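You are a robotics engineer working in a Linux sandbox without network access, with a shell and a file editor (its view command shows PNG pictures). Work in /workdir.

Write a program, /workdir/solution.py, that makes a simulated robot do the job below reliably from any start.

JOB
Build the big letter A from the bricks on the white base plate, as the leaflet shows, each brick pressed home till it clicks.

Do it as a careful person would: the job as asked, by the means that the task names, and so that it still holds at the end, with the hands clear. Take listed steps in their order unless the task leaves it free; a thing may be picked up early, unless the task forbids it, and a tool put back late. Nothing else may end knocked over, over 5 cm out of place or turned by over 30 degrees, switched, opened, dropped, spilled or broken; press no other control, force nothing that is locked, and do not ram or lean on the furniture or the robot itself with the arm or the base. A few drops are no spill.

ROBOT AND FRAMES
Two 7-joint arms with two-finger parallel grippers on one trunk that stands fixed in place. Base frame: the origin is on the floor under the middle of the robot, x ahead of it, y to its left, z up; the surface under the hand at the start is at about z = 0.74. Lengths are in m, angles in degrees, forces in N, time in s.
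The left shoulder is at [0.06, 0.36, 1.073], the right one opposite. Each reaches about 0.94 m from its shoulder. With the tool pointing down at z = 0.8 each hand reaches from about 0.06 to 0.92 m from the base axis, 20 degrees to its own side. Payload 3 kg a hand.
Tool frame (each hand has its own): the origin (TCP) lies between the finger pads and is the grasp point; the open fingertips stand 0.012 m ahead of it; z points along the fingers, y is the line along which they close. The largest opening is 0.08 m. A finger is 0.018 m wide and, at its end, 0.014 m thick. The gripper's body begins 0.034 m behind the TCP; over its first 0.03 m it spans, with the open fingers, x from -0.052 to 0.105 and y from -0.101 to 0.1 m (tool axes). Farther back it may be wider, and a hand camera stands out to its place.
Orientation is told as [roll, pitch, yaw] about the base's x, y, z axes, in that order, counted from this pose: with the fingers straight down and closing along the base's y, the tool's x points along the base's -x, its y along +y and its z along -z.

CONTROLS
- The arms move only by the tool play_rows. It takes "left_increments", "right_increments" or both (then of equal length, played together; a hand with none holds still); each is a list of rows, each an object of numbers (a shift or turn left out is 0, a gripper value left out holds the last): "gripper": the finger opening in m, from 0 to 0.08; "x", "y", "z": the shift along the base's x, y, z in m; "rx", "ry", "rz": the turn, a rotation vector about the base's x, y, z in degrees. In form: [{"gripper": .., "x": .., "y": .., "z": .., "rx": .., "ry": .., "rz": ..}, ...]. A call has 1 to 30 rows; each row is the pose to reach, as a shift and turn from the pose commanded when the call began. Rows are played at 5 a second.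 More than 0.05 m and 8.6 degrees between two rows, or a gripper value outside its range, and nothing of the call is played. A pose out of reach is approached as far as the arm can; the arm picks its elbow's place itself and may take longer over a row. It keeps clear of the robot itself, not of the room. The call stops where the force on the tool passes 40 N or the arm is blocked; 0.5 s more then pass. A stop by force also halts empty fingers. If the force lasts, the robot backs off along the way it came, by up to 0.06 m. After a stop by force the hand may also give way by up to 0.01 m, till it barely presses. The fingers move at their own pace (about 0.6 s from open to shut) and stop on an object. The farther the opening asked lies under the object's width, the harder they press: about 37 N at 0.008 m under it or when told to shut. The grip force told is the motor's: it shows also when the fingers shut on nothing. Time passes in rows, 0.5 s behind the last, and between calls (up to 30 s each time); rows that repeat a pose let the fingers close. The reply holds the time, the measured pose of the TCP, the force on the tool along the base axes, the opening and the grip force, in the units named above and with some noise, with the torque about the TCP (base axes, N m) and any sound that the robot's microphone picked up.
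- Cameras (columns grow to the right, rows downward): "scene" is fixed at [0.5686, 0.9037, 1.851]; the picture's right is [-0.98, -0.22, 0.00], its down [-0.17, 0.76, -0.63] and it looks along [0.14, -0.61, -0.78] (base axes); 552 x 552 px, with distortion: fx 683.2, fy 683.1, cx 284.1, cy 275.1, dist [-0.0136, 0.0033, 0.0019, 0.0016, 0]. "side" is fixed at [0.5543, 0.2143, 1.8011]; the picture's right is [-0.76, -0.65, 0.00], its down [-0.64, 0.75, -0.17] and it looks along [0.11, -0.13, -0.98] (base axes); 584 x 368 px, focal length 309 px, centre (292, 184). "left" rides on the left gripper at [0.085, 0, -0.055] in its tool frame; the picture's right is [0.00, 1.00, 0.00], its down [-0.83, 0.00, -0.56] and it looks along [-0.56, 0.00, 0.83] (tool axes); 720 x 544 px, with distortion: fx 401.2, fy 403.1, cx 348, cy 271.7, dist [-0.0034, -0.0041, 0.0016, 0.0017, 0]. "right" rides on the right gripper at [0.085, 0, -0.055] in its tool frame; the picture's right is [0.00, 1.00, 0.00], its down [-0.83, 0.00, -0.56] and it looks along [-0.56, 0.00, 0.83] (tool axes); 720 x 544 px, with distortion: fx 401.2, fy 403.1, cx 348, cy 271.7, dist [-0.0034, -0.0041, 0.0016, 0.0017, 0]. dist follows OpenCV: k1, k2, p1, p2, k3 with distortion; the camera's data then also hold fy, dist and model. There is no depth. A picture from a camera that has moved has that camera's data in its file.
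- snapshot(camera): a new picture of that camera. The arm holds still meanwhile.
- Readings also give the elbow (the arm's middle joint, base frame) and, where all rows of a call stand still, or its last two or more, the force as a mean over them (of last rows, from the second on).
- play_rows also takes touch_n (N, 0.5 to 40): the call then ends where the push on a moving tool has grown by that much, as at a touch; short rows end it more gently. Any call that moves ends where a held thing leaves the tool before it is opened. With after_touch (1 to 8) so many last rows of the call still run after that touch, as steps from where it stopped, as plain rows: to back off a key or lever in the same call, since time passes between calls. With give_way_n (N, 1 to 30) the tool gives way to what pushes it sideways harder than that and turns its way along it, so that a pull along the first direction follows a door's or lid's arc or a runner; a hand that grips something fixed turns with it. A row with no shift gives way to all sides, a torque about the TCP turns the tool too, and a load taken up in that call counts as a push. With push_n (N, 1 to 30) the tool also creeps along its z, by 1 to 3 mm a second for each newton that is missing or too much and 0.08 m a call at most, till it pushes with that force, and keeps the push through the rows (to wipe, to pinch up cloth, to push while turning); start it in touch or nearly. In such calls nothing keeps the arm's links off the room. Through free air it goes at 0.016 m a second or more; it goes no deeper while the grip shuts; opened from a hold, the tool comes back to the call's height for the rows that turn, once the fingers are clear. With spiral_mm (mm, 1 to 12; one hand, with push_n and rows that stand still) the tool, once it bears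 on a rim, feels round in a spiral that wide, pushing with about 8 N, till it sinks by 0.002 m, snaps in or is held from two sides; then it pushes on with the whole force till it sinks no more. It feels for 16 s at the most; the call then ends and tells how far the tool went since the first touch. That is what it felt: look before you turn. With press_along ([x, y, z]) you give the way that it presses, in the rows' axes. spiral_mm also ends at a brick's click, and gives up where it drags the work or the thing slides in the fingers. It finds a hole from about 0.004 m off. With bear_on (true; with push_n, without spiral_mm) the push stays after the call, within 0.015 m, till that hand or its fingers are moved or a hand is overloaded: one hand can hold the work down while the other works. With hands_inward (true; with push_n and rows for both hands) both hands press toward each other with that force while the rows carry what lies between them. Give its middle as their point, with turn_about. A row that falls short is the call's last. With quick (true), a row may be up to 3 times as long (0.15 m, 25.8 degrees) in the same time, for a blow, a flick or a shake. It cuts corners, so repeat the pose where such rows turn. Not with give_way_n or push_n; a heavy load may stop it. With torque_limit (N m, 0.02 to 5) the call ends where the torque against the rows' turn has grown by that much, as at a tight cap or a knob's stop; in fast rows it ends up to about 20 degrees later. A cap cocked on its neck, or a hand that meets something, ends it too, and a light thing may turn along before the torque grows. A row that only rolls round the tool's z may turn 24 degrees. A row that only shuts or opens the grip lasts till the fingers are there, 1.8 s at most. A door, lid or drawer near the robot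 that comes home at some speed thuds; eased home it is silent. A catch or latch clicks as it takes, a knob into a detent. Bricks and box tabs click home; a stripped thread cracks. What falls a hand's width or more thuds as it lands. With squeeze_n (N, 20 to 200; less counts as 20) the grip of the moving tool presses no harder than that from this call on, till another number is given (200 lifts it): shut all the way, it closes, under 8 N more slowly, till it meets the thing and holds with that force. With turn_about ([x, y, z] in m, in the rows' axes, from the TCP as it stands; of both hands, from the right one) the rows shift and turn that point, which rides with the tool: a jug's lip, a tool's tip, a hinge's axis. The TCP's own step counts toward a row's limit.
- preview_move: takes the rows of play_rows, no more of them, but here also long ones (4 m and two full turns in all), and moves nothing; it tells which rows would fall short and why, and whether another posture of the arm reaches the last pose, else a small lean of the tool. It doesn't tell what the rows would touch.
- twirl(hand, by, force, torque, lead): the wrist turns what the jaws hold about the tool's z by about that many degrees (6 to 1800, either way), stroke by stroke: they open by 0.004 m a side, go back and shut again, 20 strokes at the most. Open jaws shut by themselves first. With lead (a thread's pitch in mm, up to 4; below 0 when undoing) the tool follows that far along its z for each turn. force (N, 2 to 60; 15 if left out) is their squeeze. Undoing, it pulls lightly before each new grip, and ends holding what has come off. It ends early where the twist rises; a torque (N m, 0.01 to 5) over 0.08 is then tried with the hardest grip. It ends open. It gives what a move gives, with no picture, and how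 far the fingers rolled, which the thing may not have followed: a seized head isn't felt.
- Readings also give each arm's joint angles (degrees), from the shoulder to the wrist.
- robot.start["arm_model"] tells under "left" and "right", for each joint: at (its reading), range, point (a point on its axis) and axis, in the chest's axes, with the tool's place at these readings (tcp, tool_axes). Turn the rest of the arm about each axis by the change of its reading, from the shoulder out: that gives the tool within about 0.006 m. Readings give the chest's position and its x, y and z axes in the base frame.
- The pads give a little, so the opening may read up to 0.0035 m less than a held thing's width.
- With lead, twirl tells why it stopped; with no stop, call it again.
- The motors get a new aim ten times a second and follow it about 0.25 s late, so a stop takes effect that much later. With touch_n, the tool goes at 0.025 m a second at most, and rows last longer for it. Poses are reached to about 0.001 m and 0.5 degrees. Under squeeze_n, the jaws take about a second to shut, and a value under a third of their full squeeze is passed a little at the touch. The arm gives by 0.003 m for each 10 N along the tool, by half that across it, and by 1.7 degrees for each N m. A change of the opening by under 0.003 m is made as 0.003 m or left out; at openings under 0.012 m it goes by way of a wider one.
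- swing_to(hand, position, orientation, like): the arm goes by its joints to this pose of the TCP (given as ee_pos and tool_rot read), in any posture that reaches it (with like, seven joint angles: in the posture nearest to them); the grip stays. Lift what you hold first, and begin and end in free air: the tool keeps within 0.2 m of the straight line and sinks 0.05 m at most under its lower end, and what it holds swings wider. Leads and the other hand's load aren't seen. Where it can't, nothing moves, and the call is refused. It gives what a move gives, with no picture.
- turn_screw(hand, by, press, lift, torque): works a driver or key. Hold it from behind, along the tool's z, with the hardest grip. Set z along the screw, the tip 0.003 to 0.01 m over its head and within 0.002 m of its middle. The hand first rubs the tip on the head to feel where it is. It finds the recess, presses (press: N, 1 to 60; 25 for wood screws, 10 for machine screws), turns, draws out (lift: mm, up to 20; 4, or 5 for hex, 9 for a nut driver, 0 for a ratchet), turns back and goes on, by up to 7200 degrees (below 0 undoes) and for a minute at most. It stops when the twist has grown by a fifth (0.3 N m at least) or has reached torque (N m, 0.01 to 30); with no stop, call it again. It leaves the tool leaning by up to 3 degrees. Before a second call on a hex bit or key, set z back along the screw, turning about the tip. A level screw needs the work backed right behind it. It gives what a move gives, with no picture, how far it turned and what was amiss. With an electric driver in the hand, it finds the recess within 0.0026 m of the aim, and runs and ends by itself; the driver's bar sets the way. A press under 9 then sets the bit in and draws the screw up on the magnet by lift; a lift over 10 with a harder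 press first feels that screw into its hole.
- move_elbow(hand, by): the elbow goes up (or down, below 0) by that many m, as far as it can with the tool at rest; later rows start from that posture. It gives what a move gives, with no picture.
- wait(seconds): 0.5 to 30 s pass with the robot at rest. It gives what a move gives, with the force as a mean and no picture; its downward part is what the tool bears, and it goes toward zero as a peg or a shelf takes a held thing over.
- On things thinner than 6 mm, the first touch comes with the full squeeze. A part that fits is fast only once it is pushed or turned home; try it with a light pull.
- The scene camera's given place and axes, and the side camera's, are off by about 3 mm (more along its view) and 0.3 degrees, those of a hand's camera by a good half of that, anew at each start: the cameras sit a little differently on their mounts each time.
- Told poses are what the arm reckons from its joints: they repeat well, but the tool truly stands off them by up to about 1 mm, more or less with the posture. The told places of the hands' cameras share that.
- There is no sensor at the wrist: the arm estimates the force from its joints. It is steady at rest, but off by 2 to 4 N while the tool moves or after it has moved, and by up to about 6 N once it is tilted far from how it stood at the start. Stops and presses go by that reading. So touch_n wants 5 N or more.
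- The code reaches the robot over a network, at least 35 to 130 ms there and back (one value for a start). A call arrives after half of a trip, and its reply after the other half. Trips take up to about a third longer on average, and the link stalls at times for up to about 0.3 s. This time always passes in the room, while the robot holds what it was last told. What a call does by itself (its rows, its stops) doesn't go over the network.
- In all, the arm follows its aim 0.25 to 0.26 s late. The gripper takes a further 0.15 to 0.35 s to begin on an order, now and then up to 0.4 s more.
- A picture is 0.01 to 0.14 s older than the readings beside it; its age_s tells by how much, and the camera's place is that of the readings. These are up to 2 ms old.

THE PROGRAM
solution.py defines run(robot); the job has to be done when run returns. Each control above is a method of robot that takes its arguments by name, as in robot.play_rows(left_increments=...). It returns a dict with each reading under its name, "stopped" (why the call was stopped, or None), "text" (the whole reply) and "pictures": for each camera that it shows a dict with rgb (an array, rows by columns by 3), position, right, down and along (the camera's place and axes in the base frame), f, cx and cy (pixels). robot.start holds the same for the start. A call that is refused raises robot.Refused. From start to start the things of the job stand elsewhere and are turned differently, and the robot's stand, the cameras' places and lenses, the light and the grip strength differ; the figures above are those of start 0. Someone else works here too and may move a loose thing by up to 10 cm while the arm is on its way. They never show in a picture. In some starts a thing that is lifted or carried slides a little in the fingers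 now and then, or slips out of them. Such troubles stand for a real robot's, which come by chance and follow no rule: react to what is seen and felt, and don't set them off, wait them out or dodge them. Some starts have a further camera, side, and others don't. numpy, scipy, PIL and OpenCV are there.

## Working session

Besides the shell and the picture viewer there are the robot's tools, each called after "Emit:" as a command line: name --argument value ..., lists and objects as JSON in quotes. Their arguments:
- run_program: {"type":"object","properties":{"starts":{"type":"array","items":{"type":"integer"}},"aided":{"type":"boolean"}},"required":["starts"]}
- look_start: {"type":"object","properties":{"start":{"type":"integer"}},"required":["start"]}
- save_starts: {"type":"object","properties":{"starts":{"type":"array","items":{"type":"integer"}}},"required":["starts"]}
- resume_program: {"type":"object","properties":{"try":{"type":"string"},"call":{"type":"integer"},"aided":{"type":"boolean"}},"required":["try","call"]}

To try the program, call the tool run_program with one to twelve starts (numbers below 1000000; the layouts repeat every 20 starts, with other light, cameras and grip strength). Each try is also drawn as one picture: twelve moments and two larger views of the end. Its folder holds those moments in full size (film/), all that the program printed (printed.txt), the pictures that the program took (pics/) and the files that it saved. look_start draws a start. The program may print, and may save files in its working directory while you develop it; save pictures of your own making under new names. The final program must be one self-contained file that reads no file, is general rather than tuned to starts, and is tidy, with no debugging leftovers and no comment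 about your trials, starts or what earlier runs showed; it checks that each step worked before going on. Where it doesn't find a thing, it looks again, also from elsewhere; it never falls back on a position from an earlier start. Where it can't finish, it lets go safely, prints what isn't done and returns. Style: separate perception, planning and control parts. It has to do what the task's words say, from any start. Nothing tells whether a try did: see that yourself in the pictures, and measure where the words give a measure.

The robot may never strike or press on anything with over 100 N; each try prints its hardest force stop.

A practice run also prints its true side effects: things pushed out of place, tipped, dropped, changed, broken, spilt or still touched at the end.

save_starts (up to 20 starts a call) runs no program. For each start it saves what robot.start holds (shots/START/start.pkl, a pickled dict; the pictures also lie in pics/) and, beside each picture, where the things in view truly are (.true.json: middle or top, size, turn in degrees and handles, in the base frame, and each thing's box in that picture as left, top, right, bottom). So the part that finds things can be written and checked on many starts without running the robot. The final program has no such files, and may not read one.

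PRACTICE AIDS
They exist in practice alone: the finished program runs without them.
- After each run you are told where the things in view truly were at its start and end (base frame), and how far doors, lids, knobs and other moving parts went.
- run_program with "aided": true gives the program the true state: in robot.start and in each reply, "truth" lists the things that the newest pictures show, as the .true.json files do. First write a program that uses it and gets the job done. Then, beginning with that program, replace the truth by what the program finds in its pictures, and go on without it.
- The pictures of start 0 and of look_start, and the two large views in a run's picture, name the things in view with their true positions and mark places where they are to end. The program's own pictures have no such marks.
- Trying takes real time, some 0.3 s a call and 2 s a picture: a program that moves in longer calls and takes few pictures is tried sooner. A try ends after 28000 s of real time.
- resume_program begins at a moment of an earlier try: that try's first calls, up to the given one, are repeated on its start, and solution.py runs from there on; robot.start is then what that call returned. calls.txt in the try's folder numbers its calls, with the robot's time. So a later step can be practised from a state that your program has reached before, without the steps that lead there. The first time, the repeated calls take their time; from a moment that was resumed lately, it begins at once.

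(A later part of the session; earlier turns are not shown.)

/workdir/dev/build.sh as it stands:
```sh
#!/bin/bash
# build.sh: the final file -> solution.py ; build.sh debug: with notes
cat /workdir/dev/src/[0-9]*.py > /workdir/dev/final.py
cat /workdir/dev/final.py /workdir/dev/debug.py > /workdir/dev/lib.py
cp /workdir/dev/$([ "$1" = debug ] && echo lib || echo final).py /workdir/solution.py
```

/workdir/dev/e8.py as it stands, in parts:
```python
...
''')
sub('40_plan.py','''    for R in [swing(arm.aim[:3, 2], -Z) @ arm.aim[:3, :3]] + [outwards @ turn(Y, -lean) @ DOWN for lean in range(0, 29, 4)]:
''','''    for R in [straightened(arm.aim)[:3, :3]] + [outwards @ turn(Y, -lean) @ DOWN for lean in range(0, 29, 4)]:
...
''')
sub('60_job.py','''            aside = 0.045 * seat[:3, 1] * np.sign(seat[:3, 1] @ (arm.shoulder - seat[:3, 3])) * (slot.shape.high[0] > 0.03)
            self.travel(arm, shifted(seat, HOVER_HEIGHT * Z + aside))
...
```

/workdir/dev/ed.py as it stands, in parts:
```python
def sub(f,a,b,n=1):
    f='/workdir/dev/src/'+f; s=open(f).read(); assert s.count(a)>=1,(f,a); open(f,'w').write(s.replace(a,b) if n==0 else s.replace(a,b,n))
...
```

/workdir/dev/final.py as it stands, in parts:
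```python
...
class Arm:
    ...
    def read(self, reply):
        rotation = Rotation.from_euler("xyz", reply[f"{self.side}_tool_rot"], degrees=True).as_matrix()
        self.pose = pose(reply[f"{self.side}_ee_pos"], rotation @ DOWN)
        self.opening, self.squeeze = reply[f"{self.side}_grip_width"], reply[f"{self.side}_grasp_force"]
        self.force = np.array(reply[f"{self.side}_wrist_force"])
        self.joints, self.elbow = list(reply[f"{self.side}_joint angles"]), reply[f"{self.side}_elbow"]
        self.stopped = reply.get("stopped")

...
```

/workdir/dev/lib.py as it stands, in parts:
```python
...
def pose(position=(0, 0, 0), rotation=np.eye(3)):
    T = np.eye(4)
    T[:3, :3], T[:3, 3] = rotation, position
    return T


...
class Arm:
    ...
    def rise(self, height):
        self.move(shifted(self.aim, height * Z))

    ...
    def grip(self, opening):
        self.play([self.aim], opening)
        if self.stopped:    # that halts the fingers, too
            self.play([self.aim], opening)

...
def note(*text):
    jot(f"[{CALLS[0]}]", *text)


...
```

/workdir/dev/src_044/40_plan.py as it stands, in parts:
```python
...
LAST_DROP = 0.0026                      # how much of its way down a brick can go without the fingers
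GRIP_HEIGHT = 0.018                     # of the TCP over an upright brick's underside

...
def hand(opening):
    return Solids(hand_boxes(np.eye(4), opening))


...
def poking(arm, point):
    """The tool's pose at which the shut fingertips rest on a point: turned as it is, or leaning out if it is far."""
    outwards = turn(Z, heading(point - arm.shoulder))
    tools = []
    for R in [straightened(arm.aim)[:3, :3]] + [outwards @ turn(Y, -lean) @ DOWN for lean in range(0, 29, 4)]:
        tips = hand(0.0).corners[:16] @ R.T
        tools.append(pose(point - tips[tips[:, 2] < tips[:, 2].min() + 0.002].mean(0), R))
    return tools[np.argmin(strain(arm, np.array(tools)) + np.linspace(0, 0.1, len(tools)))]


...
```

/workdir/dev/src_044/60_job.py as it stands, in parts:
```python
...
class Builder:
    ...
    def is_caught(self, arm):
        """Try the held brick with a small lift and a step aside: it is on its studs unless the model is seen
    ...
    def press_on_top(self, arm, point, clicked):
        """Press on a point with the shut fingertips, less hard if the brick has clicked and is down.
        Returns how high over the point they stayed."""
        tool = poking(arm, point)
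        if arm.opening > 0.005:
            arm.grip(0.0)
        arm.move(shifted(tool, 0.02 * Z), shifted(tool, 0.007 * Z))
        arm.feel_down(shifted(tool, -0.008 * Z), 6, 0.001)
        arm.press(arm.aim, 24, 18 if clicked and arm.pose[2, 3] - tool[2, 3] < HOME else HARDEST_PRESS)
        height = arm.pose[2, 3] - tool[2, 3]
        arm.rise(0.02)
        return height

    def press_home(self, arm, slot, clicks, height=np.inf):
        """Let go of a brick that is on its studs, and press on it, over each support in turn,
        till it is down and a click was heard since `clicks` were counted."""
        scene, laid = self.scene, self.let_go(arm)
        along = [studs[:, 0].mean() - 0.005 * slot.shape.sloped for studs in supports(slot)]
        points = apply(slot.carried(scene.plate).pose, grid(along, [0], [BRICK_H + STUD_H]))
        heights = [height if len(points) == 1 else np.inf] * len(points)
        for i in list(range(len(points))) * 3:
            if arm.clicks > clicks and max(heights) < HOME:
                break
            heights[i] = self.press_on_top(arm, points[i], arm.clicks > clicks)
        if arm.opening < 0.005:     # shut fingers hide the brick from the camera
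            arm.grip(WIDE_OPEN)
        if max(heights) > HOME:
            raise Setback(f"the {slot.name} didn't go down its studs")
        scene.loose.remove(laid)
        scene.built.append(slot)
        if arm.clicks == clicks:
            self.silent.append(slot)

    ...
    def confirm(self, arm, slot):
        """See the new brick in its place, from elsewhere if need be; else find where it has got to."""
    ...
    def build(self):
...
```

View /tmp/a.png

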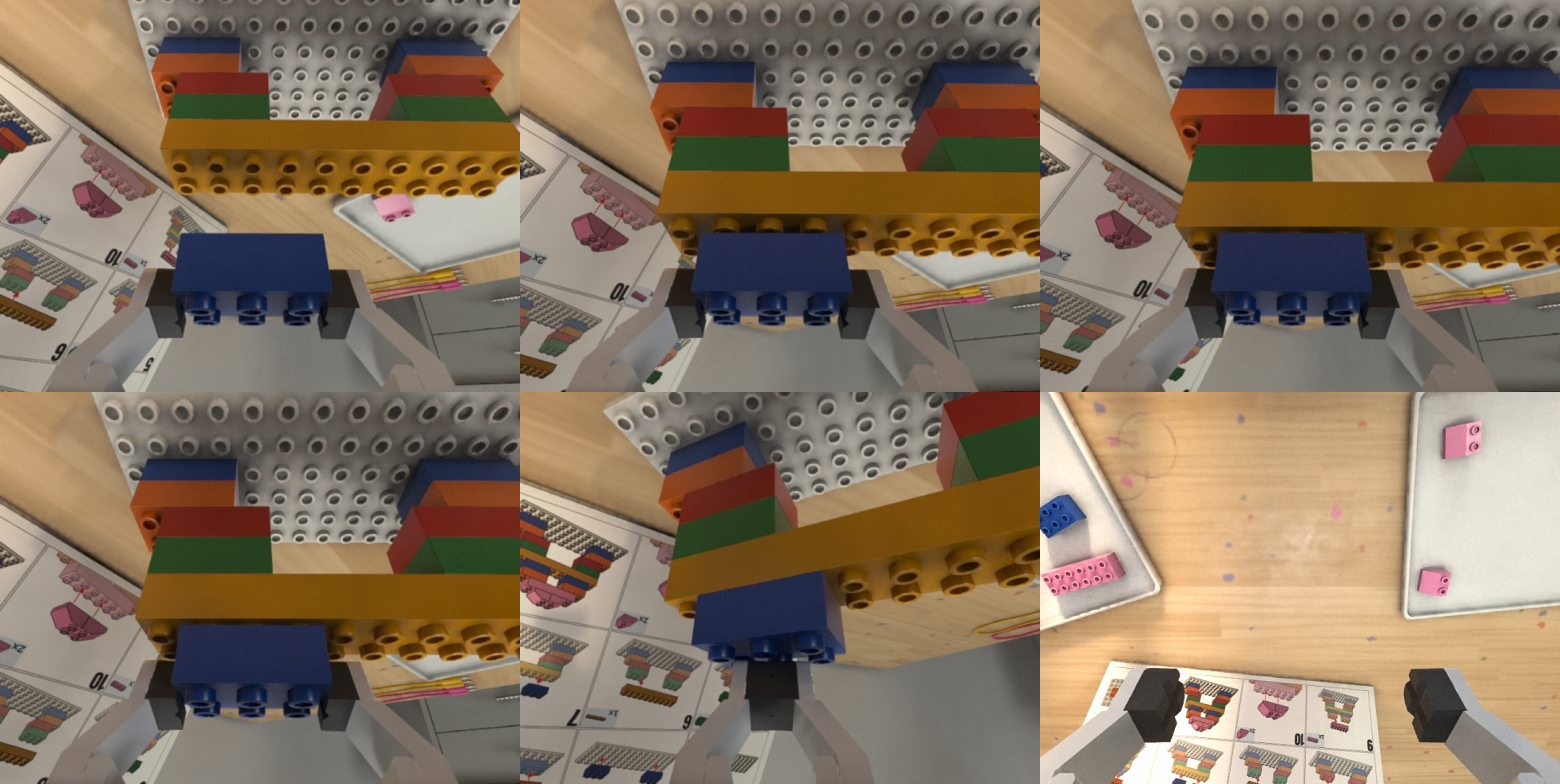

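```bash
cd /workdir && for d in runs/04[0-4]_start* runs/03[0-9]_start*; do [ -f $d/notes.txt ] && echo -n "$(basename $d): " && grep -h 'top height' $d/notes.txt | awk '{printf "%s ",$NF}' && echo; done | awk 'NF>1' | tail -45 | cut -c1-150; ls dev/*.py | tr '\n' ' '; cat dev/ed.py
```

```text
042_start115: 1.1 0.9 1.1 0.5 1.0 1.1 
042_start124: 1.5 0.5 1.3 0.3 0.7 
042_start125: 1.0 0.4 0.3 1.1 0.6 0.5 
042_start126: 1.8 0.5 1.3 0.3 0.5 
042_start136: 1.2 0.3 0.8 0.1 0.1 
042_start92: 1.3 0.7 0.8 0.6 0.3 
044_start127: 1.9 0.3 1.4 0.1 0.2 0.1 
044_start128: 1.1 0.6 0.7 0.1 0.2 
044_start129: 1.1 0.4 0.8 0.6 0.8 
044_start130: 1.7 1.2 1.3 0.6 0.5 1.3 
044_start131: 1.4 0.4 0.7 0.8 0.9 0.4 
044_start132: 1.3 0.5 0.9 0.0 0.2 0.5 0.6 
044_start133: 1.3 0.6 1.0 0.7 0.7 
044_start134: 1.7 0.4 1.0 -2.0 
044_start137: 1.0 0.9 0.2 0.9 1.2 0.7 0.6 
044_start138: 4.6 4.5 4.6 4.9 4.5 4.7 1.0 0.8 0.4 0.9 0.5 0.4 
032_start80: 0.8 0.2 0.3 -0.2 -1.4 
032_start81: 1.0 0.5 0.4 0.4 0.9 1.3 
032_start90: 4.8 5.5 4.7 5.8 4.8 5.6 0.4 0.5 0.1 0.5 0.3 
033_start100: 1.0 0.7 0.4 -0.2 -1.5 
033_start110: 1.8 0.5 0.9 -0.0 0.1 0.0 
033_start92: 1.1 0.8 0.4 0.7 0.9 
033_start93: 1.1 -0.1 0.6 0.5 0.4 
033_start94: 0.9 0.5 0.7 0.2 1.1 
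033_start95: 0.9 0.7 0.5 0.5 0.7 0.7 
033_start96: 1.0 1.0 1.3 0.5 0.5 
033_start97: 1.9 1.2 1.5 0.9 1.1 0.8 0.3 
033_start98: 0.8 0.7 0.3 0.3 1.2 0.5 0.9 
033_start99: 1.7 0.7 1.3 0.4 1.2 1.0 
034_start80: 0.6 0.4 -0.0 0.3 -0.5 -2.0 
034_start90: 5.1 5.4 5.0 5.5 4.9 5.3 1.4 1.5 0.8 0.5 0.0 
034_start92: 0.7 0.5 0.1 0.4 0.5 
034_start94: 0.4 0.4 -0.3 0.1 -0.4 
035_start80: 1.5 1.2 0.9 1.0 -0.6 -1.6 
035_start90: 1.4 1.1 1.1 0.1 0.2 
035_start94: 0.1 0.8 0.5 0.4 -0.5 0.1 
035_start97: 0.3 0.4 4.9 4.9 4.9 1.2 0.8 0.5 1.2 0.8 0.6 
037_start111: 0.1 1.1 0.1 0.7 0.5 0.6 0.6 
037_start112: 1.0 0.2 0.3 0.3 1.0 0.7 0.2 
039_start115: 1.6 0.7 1.4 1.5 1.0 
039_start116: 1.1 0.1 0.3 0.4 
039_start135: 1.8 0.7 1.2 1.4 0.5 
039_start136: 0.3 1.2 0.3 0.8 0.7 0.5 
dev/aided1.py dev/cam.py dev/data.py dev/debug.py dev/debug_old.py dev/drops.py dev/e1.py dev/e2.py dev/e3.py dev/e4.py dev/e5.py dev/e6.py dev/e7.py dev/e8.py dev/ed.py dev/explib.py dev/final.py dev/lib.py dev/lifts.py dev/mkresume.py dev/s1.py dev/s_short.py dev/solution_018.py dev/summ.py dev/t1.py dev/t10.py dev/t11.py dev/t12.py dev/t13.py dev/t14.py dev/t15.py dev/t16.py dev/t17.py dev/t18.py dev/t19.py dev/t2.py dev/t20.py dev/t21.py dev/t22.py dev/t23.py dev/t24.py dev/t25.py dev/t26.py dev/t27.py dev/t28.py dev/t29.py dev/t3.py dev/t30.py dev/t31.py dev/t32.py dev/t33.py dev/t34.py dev/t35.py dev/t36.py dev/t37.py dev/t38.py dev/t39.py dev/t4.py dev/t40.py dev/t41.py dev/t42.py dev/t43.py dev/t44.py dev/t45.py dev/t46.py dev/t47.py dev/t48.py dev/t49.py dev/t5.py dev/t50.py dev/t51.py dev/t52.py dev/t53.py dev/t6.py dev/t60.py dev/t7.py dev/t8.py dev/t9.py dev/util.py dev/x1.py def sub(f,a,b,n=1):
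    f='/workdir/dev/src/'+f; s=open(f).read(); assert s.count(a)>=1,(f,a); open(f,'w').write(s.replace(a,b) if n==0 else s.replace(a,b,n))
def cut(f,a,b,new):
    f='/workdir/dev/src/'+f; s=open(f).read(); i=s.index(a); j=s.index(b,i) if b else len(s); open(f,'w').write(s[:i]+new+s[j:])
```

```bash
cd /workdir/dev && export OMP_NUM_THREADS=1 OPENBLAS_NUM_THREADS=1 && python - <<'E'
from ed import *
sub('40_plan.py','''GRIP_HEIGHT = 0.018  ''','''POKE_OPENING = 0.005                    # for pressing: the fingertips are then too wide to wedge between studs
GRIP_HEIGHT = 0.018  ''')
sub('40_plan.py','at which the shut fingertips rest on a point','at which the fingertips rest on a point')
sub('40_plan.py','tips = hand(0.0).corners[:16] @ R.T','tips = hand(POKE_OPENING).corners[:16] @ R.T')
sub('60_job.py','Press on a point with the shut fingertips, less','Press on a point with the fingertips, less')
sub('60_job.py','''        if arm.opening > 0.005:
            arm.grip(0.0)
''','''        if abs(arm.opening - POKE_OPENING) > 0.002:
            arm.grip(POKE_OPENING)
''')
sub('60_job.py','''        height = arm.pose[2, 3] - tool[2, 3]
        arm.rise(0.02)
''','''        height = arm.pose[2, 3] - tool[2, 3]
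        if height < -0.001:     # they have sunk between the studs; shut, they come out freely
            arm.grip(0.0)
        arm.rise(0.02)
''')
sub('60_job.py','''        if arm.opening < 0.005:     # shut fingers hide the brick from the camera''','''        if arm.opening < 0.012:     # the fingers would hide the brick from the camera''')
E
bash build.sh && cat > s134.py <<'E'
def carry_on(robot, b, arm, slot):
    b.press_home(arm, slot, arm.clicks, 0.0031) if b.is_caught(arm) else note("not caught")
    note("opening", arm.opening)
    b.confirm(arm, slot)
    b.build()
E
python mkresume.py 044_start134 321 s134.py
```

```text
317 set_on 9
```

Emit:
resume_program --try "044_start134" --call 321

```text
start 134: the program ran to its end; ended at 679 s after 245 calls; force stops 0; side effects: none; picture: runs/045_start134/film.png
truly, at the start (base frame, m): white base plate middle [0.768, 0.067, 0.745], turned 142.0 degrees; blue two-by-three brick middle [0.723, -0.284, 0.757], turned -33.0 degrees; blue two-by-three brick middle [0.596, -0.227, 0.757], turned -65.0 degrees; orange two-by-three brick middle [0.727, -0.357, 0.757], turned -70.0 degrees; orange two-by-three brick middle [0.591, 0.416, 0.757], turned -87.0 degrees; red two-by-three brick middle [0.622, -0.305, 0.757], turned -73.0 degrees; red two-by-three brick middle [0.676, -0.201, 0.757], turned -65.0 degrees; green two-by-three brick middle [0.693, 0.262, 0.757], turned -78.0 degrees; green two-by-three brick middle [0.6, 0.334, 0.757], turned -79.0 degrees; yellow two-by-ten brick middle [0.763, 0.385, 0.757], turned -84.0 degrees; blue two-by-three brick middle [0.665, 0.348, 0.757], turned 53.0 degrees; blue two-by-three brick middle [0.674, 0.425, 0.757], turned -81.0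 degrees; orange two-by-three brick middle [0.807, -0.331, 0.757], turned -78.0 degrees; orange two-by-three brick middle [0.647, -0.383, 0.757], turned -71.0 degrees; pink two-by-six brick middle [0.767, -0.208, 0.757], turned -75.0 degrees; pink two-by-two sloped brick middle [0.609, 0.253, 0.757], turned -78.0 degrees
truly, at the end (base frame, m): white base plate middle [0.769, 0.065, 0.745], turned 141.0 degrees; blue two-by-three brick middle [0.801, 0.04, 0.854], turned -39.0 degrees; blue two-by-three brick middle [0.738, 0.09, 0.854], turned -39.0 degrees; orange two-by-three brick middle [0.713, 0.11, 0.777], turned -39.0 degrees; orange two-by-three brick middle [0.826, 0.02, 0.777], turned -39.0 degrees; red two-by-three brick middle [0.813, 0.03, 0.796], turned -39.0 degrees; red two-by-three brick middle [0.726, 0.1, 0.796], turned -39.0 degrees; green two-by-three brick middle [0.726, 0.1, 0.816], turned -39.0 degrees; green two-by-three brick middle [0.813, 0.03, 0.816], turned -39.0 degrees; yellow two-by-ten brick middle [0.77, 0.065, 0.835], turned -39.0 degrees; blue two-by-three brick middle [0.713, 0.11, 0.758], turned 141.0 degrees; blue two-by-three brick middle [0.826, 0.02, 0.758], turned -39.0 degrees; orange two-by-three brick middle [0.801, 0.04, 0.873], turned -39.0 degrees; orange two-by-three brick middle [0.738, 0.09, 0.873], turned -39.0 degrees; pink two-by-six brick middle [0.77, 0.065, 0.893], turned -39.0 degrees; pink two-by-two sloped brick middle [0.757, 0.075, 0.912], turned 141.0 degrees
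The letter A is built.
```

```bash
cd /workdir && grep -v 'set_on  ' runs/045_start134/notes.txt | cut -c1-170 | head -70
```

```text
[327]     CAUGHT
[333]     heard click in ['play', 'press', 'press_on_top']
    press_on [ 0.   0.9 -2.5] [-0.3  1.9 17.3] 
    press_on [-0.2  1.  -2.4] [-2.7 -0.9  2.5] 
[335]     top height 0.6
[336] opening 0.0799
[337]     follow 0.9 1207 [ 0.4 -0.7  0.3]
[338]     follow 0.91 1218 [0. 0. 0.]
[339]     follow 0.91 1220 [ 0. -0. -0.]
[340]     follow 0.9 1210 [ 0. -0. -0.]
[341]     follow 0.9 1207 [0. 0. 0.]
[342]     follow 0.91 1218 [-0.  0. -0.]
[343]     follow 0.9 1212 [-0.  0.  0.]
[344]     follow 0.91 1218 [ 0. -0. -0.]
[345]     follow 0.9 1209 [ 0. -0.  0.]
[346]     follow 0.9 1208 [ 0. -0.  0.]
[347]     follow 0.9 1211 [-0.  0. -0.]
[355] blue 2x3 brick: right BUILD cost 5.2 open 0.072 hold [ 0.  0. 20.] from [ 0.691 -0.218  0.764] tilt 19 to [0.738 0.092 0.863] tilt 20
[361]     follow 0.94 1538 [-0.5 -0.4  0.3]
[367]     heard click in ['play', 'press', 'set_on']
[368]     set_on (0, 0) height -0.1 squeeze 25.3
[371]     follow 0.93 1589 [-0.8 -0.4 -0.8]
[379] orange 2x3 brick: right BUILD cost 9.1 open 0.058 hold [ 0.  5. 21.] from [ 0.802 -0.332  0.766] tilt 28 to [0.796 0.038 0.882] tilt 28
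[385]     follow 0.91 1407 [-0.2  1.5  0. ]
[385]     SLID 1.9 [-0.  -0.1  1.1] [0.3 2.2 0.5]
[391]     set_on (0, 0) height 3.1 squeeze 24.5
[397]     CAUGHT
    press_on [ 0.8  1.3 -2.6] [-1.7  0.2 16.3] 
[404]     heard click in ['play', 'press', 'press_on_top']
    press_on [ 0.5  1.1 -2.9] [-3.4 -3.1 26.4] 
    press_on [ 0.8  2.2 -2.6] [-2.5 -1.2  2. ] 
[406]     top height 0.4
[408]     follow 0.9 1209 [0.9 0.9 0.3]
[416] orange 2x3 brick: right BUILD cost 8.1 open 0.056 hold [ 0.  0. 21.] from [ 0.647 -0.384  0.765] tilt 28 to [0.737 0.093 0.882] tilt 28
[422]     follow 0.9 718 [ 0.6 -0.9 -1.4]
[426]     heard click in ['play', 'press', 'set_on']
[427]     set_on (0, 0) height 0.0 squeeze 24.9
[430]     follow 0.91 946 [-0.  -0.2  0.5]
[438] pink 2x6 brick: right LAY cost 0.2 open 0.056 hold [ 0.  0. 18.] from [ 0.766 -0.207  0.763] tilt 0 to [ 0.662 -0.254  0.763] tilt 0 up [0. 0. 1.]
[456] pink 2x6 brick: left BUILD cost 14.2 open 0.056 hold [13.  0. 21.] from [ 0.659 -0.242  0.764] tilt 28 to [0.758 0.076 0.902] tilt 28
[462]     follow 0.93 1166 [-0.8  1.8 -1.4]
[469]     set_on (0, 0) height 1.0 squeeze 25.0
[475]     CAUGHT
    press_on [ 0.2 -0.7 -2.6] [ 0.7  0.3 14.3] 
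    press_on [ 0.2 -0.7 -2.7] [-4.1  3.  27.1] 
    press_on [ 0.3 -0.6 -2.8] [-1.5  0.8 34.2] 
    press_on [ 0.1 -0.6 -2.6] [ 1.3  0.2 -0.5] 
[485]     top height 0.3
    press_on [ 0.   0.3 -0.8] [ 0.   0.6 17.1] 
    press_on [ 0.   0.5 -1. ] [-1.6  3.5 28.5] 
    press_on [ 0.1  0.5 -1.1] [-4.3  4.6 35.3] 
    press_on [-1.   0.3 -1.2] [ 0.3  0.3 -0.9] 
[492]     top height -0.0
[495]     heard click in ['play', 'press', 'press_on_top']
    press_on [ 0.4 -1.1 -0.9] [-1.4  2.9 17.4] 
    press_on [ 0.5 -2.2 -0.9] [1.6 1.2 0.3] 
[497]     top height -0.2
[499]     follow 0.87 1127 [ 1.2 -2.2  0.1]
[507] pink sloped 2x2 brick: left BUILD cost 2.2 open 0.056 hold [-2.  0. 19.] from [0.777 0.258 0.762] tilt 11 to [0.78  0.058 0.918] tilt 10
[513]     follow 0.95 586 [-0.2 -1.5  0.6]
[518]     heard click in ['play', 'press', 'set_on']
[519]     set_on (0, 0) height 0.2 squeeze 24.9
[522]     follow 0.94 658 [-0.7 -0.3 -0.4]
[530] pink sloped 2x2 brick: left LAY cost 0.2 open 0.056 hold [-5.  0. 18.] from [0.607 0.258 0.761] tilt 1 to [0.646 0.306 0.763] tilt 0 up [0. 0. 1.]
[547] pink sloped 2x2 brick: left BUILD cost 2.8 open 0.056 hold [-5.  0. 18.] from [0.646 0.307 0.761] tilt 1 to [0.761 0.072 0.916] tilt 0
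[553]     follow 0.95 918 [ 0.  -0.1 -0.7]
[558]     heard click in ['play', 'press', 'set_on']
[559]     set_on (0, 0) height 0.5 squeeze 24.6
[562]     follow 0.93 1047 [-0.4  0.4  0.2]
```

```bash
cd /workdir && cp -r dev/src dev/src_045 && bash dev/build.sh && cmp solution.py dev/final.py && awk 'length>120' solution.py | wc -l && python - <<'E'
import ast,re
src=open('/workdir/solution.py').read(); t=ast.parse(src)
names=set()
for n in ast.walk(t):
    if isinstance(n,(ast.FunctionDef,ast.ClassDef)): names.add(n.name)
for n in t.body:
    if isinstance(n,ast.Assign):
        for x in ast.walk(n):
            if isinstance(x,ast.Name) and isinstance(x.ctx,ast.Store): names.add(x.id)
    if isinstance(n,(ast.Import,ast.ImportFrom)):
        for a in n.names: names.add((a.asname or a.name).split('.')[0])
print([n for n in names if len(re.findall(r'\b'+n+r'\b',src))<2])
print(re.findall(r'open\(|pickle|truth|imwrite|np\.save|TODO|debug',src))
E
grep -n -i -E '#.*(start [0-9]|trial|earlier run|tried|layout)' solution.py
```

```text
0
['run']
[]
```

Emit:
run_program --starts '[139,140,141,142,143,144,145,146,147,154]'

```text
start 139: the program ran to its end; ended at 656 s after 520 calls; force stops 0; side effects: none; picture: runs/046_start139/film.png
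truly, at the start (base frame, m): white base plate middle [0.719, -0.007, 0.745], turned 10.0 degrees; blue two-by-three brick middle [0.669, -0.275, 0.757], turned 178.0 degrees; blue two-by-three brick middle [0.607, -0.176, 0.757], turned -92.0 degrees; orange two-by-three brick middle [0.635, -0.347, 0.757], turned 5.0 degrees; orange two-by-three brick middle [0.592, 0.405, 0.757], turned -99.0 degrees; red two-by-three brick middle [0.594, -0.257, 0.757], turned -100.0 degrees; red two-by-three brick middle [0.69, -0.189, 0.757], turned -93.0 degrees; green two-by-three brick middle [0.662, 0.234, 0.757], turned -89.0 degrees; green two-by-three brick middle [0.585, 0.323, 0.757], turned -90.0 degrees; yellow two-by-ten brick middle [0.755, 0.341, 0.757], turned -95.0 degrees; blue two-by-three brick middle [0.653, 0.322, 0.757], turned -12.0 degrees; blue two-by-three brick middle [0.676, 0.398, 0.757], turned -93.0 degrees; orange two-by-three brick middle [0.746, -0.365, 0.757], turned -105.0 degrees; orange two-by-three brick middle [0.581, -0.338, 0.757], turned -98.0 degrees; pink two-by-six brick middle [0.767, -0.236, 0.757], turned -102.0 degrees; pink two-by-two sloped brick middle [0.578, 0.242, 0.757], turned -90.0 degrees
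truly, at the end (base frame, m): white base plate middle [0.721, -0.007, 0.745], turned 10.0 degrees; blue two-by-three brick middle [0.792, 0.006, 0.758], turned -170.0 degrees; blue two-by-three brick middle [0.65, -0.02, 0.758], turned -170.0 degrees; orange two-by-three brick middle [0.792, 0.006, 0.777], turned 10.0 degrees; orange two-by-three brick middle [0.761, 0.0, 0.873], turned -170.0 degrees; red two-by-three brick middle [0.776, 0.003, 0.796], turned -170.0 degrees; red two-by-three brick middle [0.666, -0.017, 0.796], turned -170.0 degrees; green two-by-three brick middle [0.776, 0.003, 0.816], turned -170.0 degrees; green two-by-three brick middle [0.666, -0.017, 0.816], turned -170.0 degrees; yellow two-by-ten brick middle [0.721, -0.007, 0.835], turned -170.0 degrees; blue two-by-three brick middle [0.682, -0.014, 0.854], turned 10.0 degrees; blue two-by-three brick middle [0.761, 0.0, 0.854], turned 11.0 degrees; orange two-by-three brick middle [0.65, -0.02, 0.777], turned -170.0 degrees; orange two-by-three brick middle [0.682, -0.014, 0.873], turned -170.0 degrees; pink two-by-six brick middle [0.721, -0.007, 0.893], turned -170.0 degrees; pink two-by-two sloped brick middle [0.706, -0.01, 0.912], turned -170.0 degrees
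The letter A is built.

start 140: the program ran to its end; ended at 554 s after 459 calls; force stops 1, the hardest at 40 N; side effects: none; picture: runs/046_start140/film.png
truly, at the start (base frame, m): white base plate middle [0.741, 0.083, 0.745], turned 36.0 degrees; blue two-by-three brick middle [0.707, -0.214, 0.757], turned -108.0 degrees; blue two-by-three brick middle [0.641, -0.117, 0.757], turned -95.0 degrees; orange two-by-three brick middle [0.709, -0.314, 0.757], turned -117.0 degrees; orange two-by-three brick middle [0.582, 0.445, 0.757], turned -90.0 degrees; red two-by-three brick middle [0.625, -0.197, 0.757], turned -103.0 degrees; red two-by-three brick middle [0.724, -0.134, 0.757], turned -95.0 degrees; green two-by-three brick middle [0.676, 0.287, 0.757], turned -81.0 degrees; green two-by-three brick middle [0.587, 0.363, 0.757], turned -82.0 degrees; yellow two-by-ten brick middle [0.753, 0.406, 0.757], turned -87.0 degrees; blue two-by-three brick middle [0.671, 0.369, 0.757], turned -86.0 degrees; blue two-by-three brick middle [0.666, 0.451, 0.757], turned -84.0 degrees; orange two-by-three brick middle [0.773, -0.311, 0.757], turned -108.0 degrees; orange two-by-three brick middle [0.608, -0.277, 0.757], turned -101.0 degrees; pink two-by-six brick middle [0.799, -0.184, 0.757], turned -105.0 degrees; pink two-by-two sloped brick middle [0.592, 0.282, 0.757], turned -81.0 degrees
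truly, at the end (base frame, m): white base plate middle [0.745, 0.084, 0.745], turned 35.0 degrees; blue two-by-three brick middle [0.778, 0.107, 0.854], turned -145.0 degrees; blue two-by-three brick middle [0.804, 0.125, 0.758], turned 35.0 degrees; orange two-by-three brick middle [0.778, 0.107, 0.873], turned -145.0 degrees; orange two-by-three brick middle [0.686, 0.043, 0.777], turned -145.0 degrees; red two-by-three brick middle [0.699, 0.053, 0.796], turned -145.0 degrees; red two-by-three brick middle [0.791, 0.116, 0.796], turned 35.0 degrees; green two-by-three brick middle [0.791, 0.116, 0.816], turned -145.0 degrees; green two-by-three brick middle [0.699, 0.052, 0.816], turned -145.0 degrees; yellow two-by-ten brick middle [0.745, 0.084, 0.835], turned -145.0 degrees; blue two-by-three brick middle [0.685, 0.043, 0.758], turned -145.0 degrees; blue two-by-three brick middle [0.712, 0.062, 0.854], turned -145.0 degrees; orange two-by-three brick middle [0.712, 0.062, 0.873], turned -145.0 degrees; orange two-by-three brick middle [0.804, 0.125, 0.777], turned -145.0 degrees; pink two-by-six brick middle [0.745, 0.084, 0.893], turned -145.0 degrees; pink two-by-two sloped brick middle [0.732, 0.075, 0.912], turned -145.0 degrees
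The letter A is built.

start 141: the program ran to its end; ended at 492 s after 427 calls; force stops 0; side effects: none; picture: runs/046_start141/film.png
truly, at the start (base frame, m): white base plate middle [0.658, 0.075, 0.745], turned -151.0 degrees; blue two-by-three brick middle [0.572, -0.203, 0.757], turned -15.0 degrees; blue two-by-three brick middle [0.475, -0.146, 0.757], turned -78.0 degrees; orange two-by-three brick middle [0.573, -0.302, 0.757], turned -83.0 degrees; orange two-by-three brick middle [0.494, 0.432, 0.757], turned -73.0 degrees; red two-by-three brick middle [0.482, -0.227, 0.757], turned -86.0 degrees; red two-by-three brick middle [0.559, -0.139, 0.757], turned -78.0 degrees; green two-by-three brick middle [0.63, 0.308, 0.757], turned -64.0 degrees; green two-by-three brick middle [0.523, 0.355, 0.757], turned -64.0 degrees; yellow two-by-ten brick middle [0.668, 0.444, 0.757], turned -70.0 degrees; blue two-by-three brick middle [0.587, 0.386, 0.757], turned -96.0 degrees; blue two-by-three brick middle [0.572, 0.461, 0.757], turned -67.0 degrees; orange two-by-three brick middle [0.656, -0.295, 0.757], turned -91.0 degrees; orange two-by-three brick middle [0.489, -0.309, 0.757], turned -84.0 degrees; pink two-by-six brick middle [0.645, -0.165, 0.757], turned -88.0 degrees; pink two-by-two sloped brick middle [0.552, 0.278, 0.757], turned -64.0 degrees
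truly, at the end (base frame, m): white base plate middle [0.657, 0.076, 0.745], turned -151.0 degrees; blue two-by-three brick middle [0.623, 0.056, 0.854], turned 29.0 degrees; blue two-by-three brick middle [0.692, 0.095, 0.854], turned -151.0 degrees; orange two-by-three brick middle [0.692, 0.095, 0.873], turned -151.0 degrees; orange two-by-three brick middle [0.595, 0.041, 0.777], turned -151.0 degrees; red two-by-three brick middle [0.706, 0.103, 0.797], turned -151.0 degrees; red two-by-three brick middle [0.609, 0.048, 0.796], turned -151.0 degrees; green two-by-three brick middle [0.706, 0.103, 0.816], turned -151.0 degrees; green two-by-three brick middle [0.609, 0.048, 0.816], turned -151.0 degrees; yellow two-by-ten brick middle [0.658, 0.076, 0.835], turned -151.0 degrees; blue two-by-three brick middle [0.595, 0.041, 0.758], turned -151.0 degrees; blue two-by-three brick middle [0.72, 0.111, 0.758], turned -151.0 degrees; orange two-by-three brick middle [0.623, 0.056, 0.873], turned -151.0 degrees; orange two-by-three brick middle [0.72, 0.111, 0.777], turned -151.0 degrees; pink two-by-six brick middle [0.658, 0.076, 0.893], turned -151.0 degrees; pink two-by-two sloped brick middle [0.644, 0.068, 0.912], turned -151.0 degrees
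The letter A is built.

start 142: the program ran to its end; ended at 524 s after 438 calls; force stops 1, the hardest at 40 N; side effects: none; picture: runs/046_start142/film.png
truly, at the start (base frame, m): white base plate middle [0.612, -0.014, 0.745], turned 160.0 degrees; blue two-by-three brick middle [0.514, -0.294, 0.757], turned -11.0 degrees; blue two-by-three brick middle [0.445, -0.192, 0.757], turned -84.0 degrees; orange two-by-three brick middle [0.547, -0.355, 0.757], turned 131.0 degrees; orange two-by-three brick middle [0.475, 0.436, 0.757], turned -101.0 degrees; red two-by-three brick middle [0.443, -0.274, 0.757], turned -92.0 degrees; red two-by-three brick middle [0.529, -0.194, 0.757], turned -85.0 degrees; green two-by-three brick middle [0.537, 0.262, 0.757], turned -92.0 degrees; green two-by-three brick middle [0.465, 0.355, 0.757], turned -93.0 degrees; yellow two-by-ten brick middle [0.635, 0.364, 0.757], turned -98.0 degrees; blue two-by-three brick middle [0.563, 0.369, 0.757], turned 173.0 degrees; blue two-by-three brick middle [0.559, 0.425, 0.757], turned -95.0 degrees; orange two-by-three brick middle [0.609, -0.36, 0.757], turned -97.0 degrees; orange two-by-three brick middle [0.441, -0.356, 0.757], turned -90.0 degrees; pink two-by-six brick middle [0.612, -0.23, 0.757], turned -94.0 degrees; pink two-by-two sloped brick middle [0.454, 0.273, 0.757], turned -92.0 degrees
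truly, at the end (base frame, m): white base plate middle [0.611, -0.018, 0.745], turned 160.0 degrees; blue two-by-three brick middle [0.679, -0.042, 0.758], turned -20.0 degrees; blue two-by-three brick middle [0.543, 0.006, 0.758], turned -20.0 degrees; orange two-by-three brick middle [0.679, -0.042, 0.777], turned 160.0 degrees; orange two-by-three brick middle [0.573, -0.005, 0.873], turned -20.0 degrees; red two-by-three brick middle [0.558, 0.001, 0.796], turned -20.0 degrees; red two-by-three brick middle [0.664, -0.037, 0.796], turned -20.0 degrees; green two-by-three brick middle [0.558, 0.001, 0.816], turned -20.0 degrees; green two-by-three brick middle [0.663, -0.037, 0.816], turned -20.0 degrees; yellow two-by-ten brick middle [0.611, -0.018, 0.835], turned -20.0 degrees; blue two-by-three brick middle [0.573, -0.005, 0.854], turned 160.0 degrees; blue two-by-three brick middle [0.648, -0.032, 0.854], turned -20.0 degrees; orange two-by-three brick middle [0.543, 0.006, 0.777], turned -20.0 degrees; orange two-by-three brick middle [0.648, -0.032, 0.873], turned -20.0 degrees; pink two-by-six brick middle [0.611, -0.018, 0.893], turned -20.0 degrees; pink two-by-two sloped brick middle [0.626, -0.024, 0.912], turned -20.0 degrees
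The letter A is built.

start 143: the program ran to its end; ended at 562 s after 473 calls; force stops 0; side effects: none; picture: runs/046_start143/film.png
truly, at the start (base frame, m): white base plate middle [0.606, -0.004, 0.745], turned -26.0 degrees; blue two-by-three brick middle [0.497, -0.267, 0.757], turned -117.0 degrees; blue two-by-three brick middle [0.456, -0.183, 0.757], turned -93.0 degrees; orange two-by-three brick middle [0.492, -0.349, 0.757], turned 103.0 degrees; orange two-by-three brick middle [0.461, 0.409, 0.757], turned -87.0 degrees; red two-by-three brick middle [0.442, -0.264, 0.757], turned -101.0 degrees; red two-by-three brick middle [0.539, -0.197, 0.757], turned -93.0 degrees; green two-by-three brick middle [0.564, 0.256, 0.757], turned -78.0 degrees; green two-by-three brick middle [0.471, 0.328, 0.757], turned -78.0 degrees; yellow two-by-ten brick middle [0.634, 0.379, 0.757], turned -84.0 degrees; blue two-by-three brick middle [0.538, 0.344, 0.757], turned -175.0 degrees; blue two-by-three brick middle [0.545, 0.419, 0.757], turned -81.0 degrees; orange two-by-three brick middle [0.594, -0.373, 0.757], turned -106.0 degrees; orange two-by-three brick middle [0.428, -0.344, 0.757], turned -99.0 degrees; pink two-by-six brick middle [0.616, -0.245, 0.757], turned -103.0 degrees; pink two-by-two sloped brick middle [0.48, 0.247, 0.757], turned -78.0 degrees
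truly, at the end (base frame, m): white base plate middle [0.604, -0.001, 0.745], turned -26.0 degrees; blue two-by-three brick middle [0.568, 0.017, 0.854], turned -26.0 degrees; blue two-by-three brick middle [0.64, -0.019, 0.854], turned -26.0 degrees; orange two-by-three brick middle [0.539, 0.031, 0.777], turned 154.0 degrees; orange two-by-three brick middle [0.669, -0.033, 0.777], turned -26.0 degrees; red two-by-three brick middle [0.554, 0.024, 0.796], turned -26.0 degrees; red two-by-three brick middle [0.654, -0.026, 0.796], turned -26.0 degrees; green two-by-three brick middle [0.554, 0.024, 0.816], turned -26.0 degrees; green two-by-three brick middle [0.654, -0.026, 0.816], turned -26.0 degrees; yellow two-by-ten brick middle [0.604, -0.001, 0.835], turned -26.0 degrees; blue two-by-three brick middle [0.669, -0.033, 0.758], turned 154.0 degrees; blue two-by-three brick middle [0.539, 0.031, 0.758], turned -26.0 degrees; orange two-by-three brick middle [0.568, 0.017, 0.873], turned -26.0 degrees; orange two-by-three brick middle [0.64, -0.019, 0.873], turned -26.0 degrees; pink two-by-six brick middle [0.604, -0.001, 0.893], turned -26.0 degrees; pink two-by-two sloped brick middle [0.589, 0.006, 0.912], turned 154.0 degrees
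The letter A is built.

start 144: the program ran to its end; ended at 542 s after 462 calls; force stops 0; side effects: none; picture: runs/046_start144/film.png
truly, at the start (base frame, m): white base plate middle [0.595, 0.007, 0.745], turned -150.0 degrees; blue two-by-three brick middle [0.542, -0.326, 0.757], turned 16.0 degrees; blue two-by-three brick middle [0.478, -0.25, 0.757], turned -78.0 degrees; orange two-by-three brick middle [0.576, -0.424, 0.757], turned 98.0 degrees; orange two-by-three brick middle [0.481, 0.358, 0.757], turned -82.0 degrees; red two-by-three brick middle [0.485, -0.332, 0.757], turned -86.0 degrees; red two-by-three brick middle [0.561, -0.243, 0.757], turned -78.0 degrees; green two-by-three brick middle [0.598, 0.215, 0.757], turned -72.0 degrees; green two-by-three brick middle [0.498, 0.277, 0.757], turned -73.0 degrees; yellow two-by-ten brick middle [0.656, 0.344, 0.757], turned -78.0 degrees; blue two-by-three brick middle [0.581, 0.295, 0.757], turned -78.0 degrees; blue two-by-three brick middle [0.563, 0.375, 0.757], turned -76.0 degrees; orange two-by-three brick middle [0.659, -0.399, 0.757], turned -91.0 degrees; orange two-by-three brick middle [0.492, -0.413, 0.757], turned -84.0 degrees; pink two-by-six brick middle [0.648, -0.269, 0.757], turned -88.0 degrees; pink two-by-two sloped brick middle [0.515, 0.197, 0.757], turned -73.0 degrees
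truly, at the end (base frame, m): white base plate middle [0.599, 0.005, 0.745], turned -148.0 degrees; blue two-by-three brick middle [0.565, -0.016, 0.854], turned 31.0 degrees; blue two-by-three brick middle [0.634, 0.026, 0.854], turned -148.0 degrees; orange two-by-three brick middle [0.634, 0.026, 0.873], turned 32.0 degrees; orange two-by-three brick middle [0.538, -0.033, 0.777], turned -148.0 degrees; red two-by-three brick middle [0.647, 0.034, 0.796], turned 32.0 degrees; red two-by-three brick middle [0.552, -0.025, 0.796], turned -148.0 degrees; green two-by-three brick middle [0.647, 0.034, 0.816], turned -148.0 degrees; green two-by-three brick middle [0.552, -0.025, 0.816], turned -148.0 degrees; yellow two-by-ten brick middle [0.6, 0.005, 0.835], turned -148.0 degrees; blue two-by-three brick middle [0.538, -0.033, 0.758], turned -148.0 degrees; blue two-by-three brick middle [0.661, 0.043, 0.758], turned -148.0 degrees; orange two-by-three brick middle [0.566, -0.016, 0.873], turned -149.0 degrees; orange two-by-three brick middle [0.661, 0.043, 0.777], turned -148.0 degrees; pink two-by-six brick middle [0.6, 0.005, 0.893], turned -148.0 degrees; pink two-by-two sloped brick middle [0.586, -0.004, 0.912], turned -148.0 degrees
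The letter A is built.

start 145: the program ran to its end; ended at 488 s after 437 calls; force stops 0; side effects: none; picture: runs/046_start145/film.png
truly, at the start (base frame, m): white base plate middle [0.489, -0.069, 0.745], turned -149.0 degrees; blue two-by-three brick middle [0.435, -0.339, 0.757], turned 170.0 degrees; blue two-by-three brick middle [0.383, -0.244, 0.757], turned -84.0 degrees; orange two-by-three brick middle [0.463, -0.41, 0.757], turned -89.0 degrees; orange two-by-three brick middle [0.398, 0.317, 0.757], turned -78.0 degrees; red two-by-three brick middle [0.381, -0.326, 0.757], turned -92.0 degrees; red two-by-three brick middle [0.467, -0.246, 0.757], turned -85.0 degrees; green two-by-three brick middle [0.524, 0.183, 0.757], turned -68.0 degrees; green two-by-three brick middle [0.42, 0.238, 0.757], turned -69.0 degrees; yellow two-by-ten brick middle [0.573, 0.315, 0.757], turned -74.0 degrees; blue two-by-three brick middle [0.501, 0.261, 0.757], turned -74.0 degrees; blue two-by-three brick middle [0.478, 0.34, 0.757], turned -71.0 degrees; orange two-by-three brick middle [0.547, -0.412, 0.757], turned -97.0 degrees; orange two-by-three brick middle [0.379, -0.408, 0.757], turned -91.0 degrees; pink two-by-six brick middle [0.55, -0.282, 0.757], turned -94.0 degrees; pink two-by-two sloped brick middle [0.443, 0.159, 0.757], turned -69.0 degrees
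truly, at the end (base frame, m): white base plate middle [0.49, -0.069, 0.745], turned -150.0 degrees; blue two-by-three brick middle [0.427, -0.105, 0.758], turned -150.0 degrees; blue two-by-three brick middle [0.552, -0.033, 0.758], turned -150.0 degrees; orange two-by-three brick middle [0.552, -0.033, 0.777], turned -150.0 degrees; orange two-by-three brick middle [0.524, -0.049, 0.873], turned -150.0 degrees; red two-by-three brick middle [0.538, -0.041, 0.796], turned -150.0 degrees; red two-by-three brick middle [0.441, -0.097, 0.796], turned -150.0 degrees; green two-by-three brick middle [0.538, -0.041, 0.816], turned -150.0 degrees; green two-by-three brick middle [0.441, -0.097, 0.816], turned -150.0 degrees; yellow two-by-ten brick middle [0.49, -0.069, 0.835], turned -150.0 degrees; blue two-by-three brick middle [0.455, -0.089, 0.854], turned -150.0 degrees; blue two-by-three brick middle [0.524, -0.049, 0.854], turned -150.0 degrees; orange two-by-three brick middle [0.427, -0.105, 0.777], turned -150.0 degrees; orange two-by-three brick middle [0.455, -0.089, 0.873], turned -150.0 degrees; pink two-by-six brick middle [0.49, -0.069, 0.893], turned -150.0 degrees; pink two-by-two sloped brick middle [0.476, -0.077, 0.912], turned -150.0 degrees
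The letter A is built.

start 146: the program ran to its end; ended at 546 s after 439 calls; force stops 0; side effects: none; picture: runs/046_start146/film.png
truly, at the start (base frame, m): white base plate middle [0.64, 0.04, 0.745], turned 162.0 degrees; blue two-by-three brick middle [0.646, -0.279, 0.757], turned -100.0 degrees; blue two-by-three brick middle [0.568, -0.192, 0.757], turned -87.0 degrees; orange two-by-three brick middle [0.665, -0.349, 0.757], turned 12.0 degrees; orange two-by-three brick middle [0.571, 0.393, 0.757], turned -93.0 degrees; red two-by-three brick middle [0.563, -0.273, 0.757], turned -94.0 degrees; red two-by-three brick middle [0.652, -0.197, 0.757], turned -87.0 degrees; green two-by-three brick middle [0.657, 0.23, 0.757], turned -84.0 degrees; green two-by-three brick middle [0.572, 0.311, 0.757], turned -85.0 degrees; yellow two-by-ten brick middle [0.739, 0.345, 0.757], turned -90.0 degrees; blue two-by-three brick middle [0.683, 0.323, 0.757], turned 18.0 degrees; blue two-by-three brick middle [0.655, 0.394, 0.757], turned -87.0 degrees; orange two-by-three brick middle [0.725, -0.366, 0.757], turned -100.0 degrees; orange two-by-three brick middle [0.557, -0.355, 0.757], turned -93.0 degrees; pink two-by-six brick middle [0.733, -0.236, 0.757], turned -97.0 degrees; pink two-by-two sloped brick middle [0.573, 0.229, 0.757], turned -84.0 degrees
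truly, at the end (base frame, m): white base plate middle [0.642, 0.038, 0.745], turned 163.0 degrees; blue two-by-three brick middle [0.573, 0.059, 0.758], turned -17.0 degrees; blue two-by-three brick middle [0.711, 0.017, 0.758], turned -17.0 degrees; orange two-by-three brick middle [0.68, 0.027, 0.873], turned -17.0 degrees; orange two-by-three brick middle [0.711, 0.017, 0.777], turned -17.0 degrees; red two-by-three brick middle [0.589, 0.055, 0.796], turned -17.0 degrees; red two-by-three brick middle [0.696, 0.022, 0.796], turned -17.0 degrees; green two-by-three brick middle [0.589, 0.055, 0.816], turned -17.0 degrees; green two-by-three brick middle [0.696, 0.022, 0.816], turned -17.0 degrees; yellow two-by-ten brick middle [0.642, 0.038, 0.835], turned -17.0 degrees; blue two-by-three brick middle [0.68, 0.027, 0.854], turned -17.0 degrees; blue two-by-three brick middle [0.604, 0.05, 0.854], turned -17.0 degrees; orange two-by-three brick middle [0.604, 0.05, 0.873], turned -17.0 degrees; orange two-by-three brick middle [0.573, 0.059, 0.777], turned -17.0 degrees; pink two-by-six brick middle [0.642, 0.038, 0.893], turned -17.0 degrees; pink two-by-two sloped brick middle [0.657, 0.034, 0.912], turned -17.0 degrees
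The letter A is built.

start 147: the program ran to its end; ended at 530 s after 455 calls; force stops 0; side effects: none; picture: runs/046_start147/film.png
truly, at the start (base frame, m): white base plate middle [0.576, -0.041, 0.745], turned -14.0 degrees; blue two-by-three brick middle [0.581, -0.36, 0.757], turned -106.0 degrees; blue two-by-three brick middle [0.513, -0.265, 0.757], turned -93.0 degrees; orange two-by-three brick middle [0.567, -0.441, 0.757], turned -98.0 degrees; orange two-by-three brick middle [0.499, 0.296, 0.757], turned -82.0 degrees; red two-by-three brick middle [0.499, -0.345, 0.757], turned -101.0 degrees; red two-by-three brick middle [0.596, -0.279, 0.757], turned -93.0 degrees; green two-by-three brick middle [0.614, 0.153, 0.757], turned -73.0 degrees; green two-by-three brick middle [0.515, 0.216, 0.757], turned -74.0 degrees; yellow two-by-ten brick middle [0.673, 0.281, 0.757], turned -79.0 degrees; blue two-by-three brick middle [0.587, 0.228, 0.757], turned 40.0 degrees; blue two-by-three brick middle [0.581, 0.313, 0.757], turned -76.0 degrees; orange two-by-three brick middle [0.65, -0.455, 0.757], turned -106.0 degrees; orange two-by-three brick middle [0.484, -0.426, 0.757], turned -99.0 degrees; pink two-by-six brick middle [0.672, -0.327, 0.757], turned -103.0 degrees; pink two-by-two sloped brick middle [0.532, 0.136, 0.757], turned -73.0 degrees
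truly, at the end (base frame, m): white base plate middle [0.575, -0.046, 0.745], turned -15.0 degrees; blue two-by-three brick middle [0.505, -0.028, 0.758], turned 165.0 degrees; blue two-by-three brick middle [0.645, -0.064, 0.758], turned 165.0 degrees; orange two-by-three brick middle [0.505, -0.028, 0.777], turned -15.0 degrees; orange two-by-three brick middle [0.614, -0.056, 0.873], turned -15.0 degrees; red two-by-three brick middle [0.521, -0.032, 0.796], turned 165.0 degrees; red two-by-three brick middle [0.629, -0.06, 0.796], turned -15.0 degrees; green two-by-three brick middle [0.521, -0.032, 0.816], turned -15.0 degrees; green two-by-three brick middle [0.629, -0.06, 0.816], turned -15.0 degrees; yellow two-by-ten brick middle [0.575, -0.046, 0.835], turned -15.0 degrees; blue two-by-three brick middle [0.614, -0.056, 0.854], turned -15.0 degrees; blue two-by-three brick middle [0.536, -0.036, 0.854], turned -15.0 degrees; orange two-by-three brick middle [0.536, -0.036, 0.873], turned 165.0 degrees; orange two-by-three brick middle [0.645, -0.064, 0.777], turned -15.0 degrees; pink two-by-six brick middle [0.575, -0.046, 0.893], turned -15.0 degrees; pink two-by-two sloped brick middle [0.591, -0.05, 0.912], turned -14.0 degrees
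Setback: the blue 2x3 brick slipped out of the fingers.
The letter A is built.

start 154: the program ran to its end; ended at 807 s after 665 calls; force stops 0; side effects: none; picture: runs/046_start154/film.png
truly, at the start (base frame, m): white base plate middle [0.768, 0.067, 0.745], turned 142.0 degrees; blue two-by-three brick middle [0.723, -0.284, 0.757], turned -33.0 degrees; blue two-by-three brick middle [0.596, -0.227, 0.757], turned -65.0 degrees; orange two-by-three brick middle [0.727, -0.357, 0.757], turned -70.0 degrees; orange two-by-three brick middle [0.591, 0.416, 0.757], turned -87.0 degrees; red two-by-three brick middle [0.622, -0.305, 0.757], turned -73.0 degrees; red two-by-three brick middle [0.676, -0.201, 0.757], turned -65.0 degrees; green two-by-three brick middle [0.693, 0.262, 0.757], turned -78.0 degrees; green two-by-three brick middle [0.6, 0.334, 0.757], turned -79.0 degrees; yellow two-by-ten brick middle [0.763, 0.385, 0.757], turned -84.0 degrees; blue two-by-three brick middle [0.665, 0.348, 0.757], turned 53.0 degrees; blue two-by-three brick middle [0.674, 0.425, 0.757], turned -81.0 degrees; orange two-by-three brick middle [0.807, -0.331, 0.757], turned -78.0 degrees; orange two-by-three brick middle [0.647, -0.383, 0.757], turned -71.0 degrees; pink two-by-six brick middle [0.767, -0.208, 0.757], turned -75.0 degrees; pink two-by-two sloped brick middle [0.609, 0.253, 0.757], turned -78.0 degrees
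truly, at the end (base frame, m): white base plate middle [0.774, 0.066, 0.745], turned 143.0 degrees; blue two-by-three brick middle [0.742, 0.09, 0.854], turned -37.0 degrees; blue two-by-three brick middle [0.806, 0.041, 0.854], turned -37.0 degrees; orange two-by-three brick middle [0.806, 0.041, 0.873], turned -37.0 degrees; orange two-by-three brick middle [0.831, 0.022, 0.777], turned -37.0 degrees; red two-by-three brick middle [0.819, 0.032, 0.796], turned -37.0 degrees; red two-by-three brick middle [0.73, 0.1, 0.796], turned -37.0 degrees; green two-by-three brick middle [0.73, 0.1, 0.816], turned -37.0 degrees; green two-by-three brick middle [0.819, 0.032, 0.816], turned -37.0 degrees; yellow two-by-ten brick middle [0.774, 0.066, 0.835], turned -37.0 degrees; blue two-by-three brick middle [0.717, 0.109, 0.758], turned -37.0 degrees; blue two-by-three brick middle [0.831, 0.022, 0.758], turned -37.0 degrees; orange two-by-three brick middle [0.742, 0.09, 0.873], turned -37.0 degrees; orange two-by-three brick middle [0.717, 0.109, 0.777], turned -37.0 degrees; pink two-by-six brick middle [0.774, 0.066, 0.893], turned -37.0 degrees; pink two-by-two sloped brick middle [0.761, 0.075, 0.912], turned 143.0 degrees
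Setback: the left arm was held up: stopped in row 4 (left hand): the held thing left the tool; the commanded pose is now the measured one.
Setback: the yellow 2x10 brick slipped out of the fingers.
Setback: the yellow 2x10 brick slipped out of the fingers.
The letter A is built.
```

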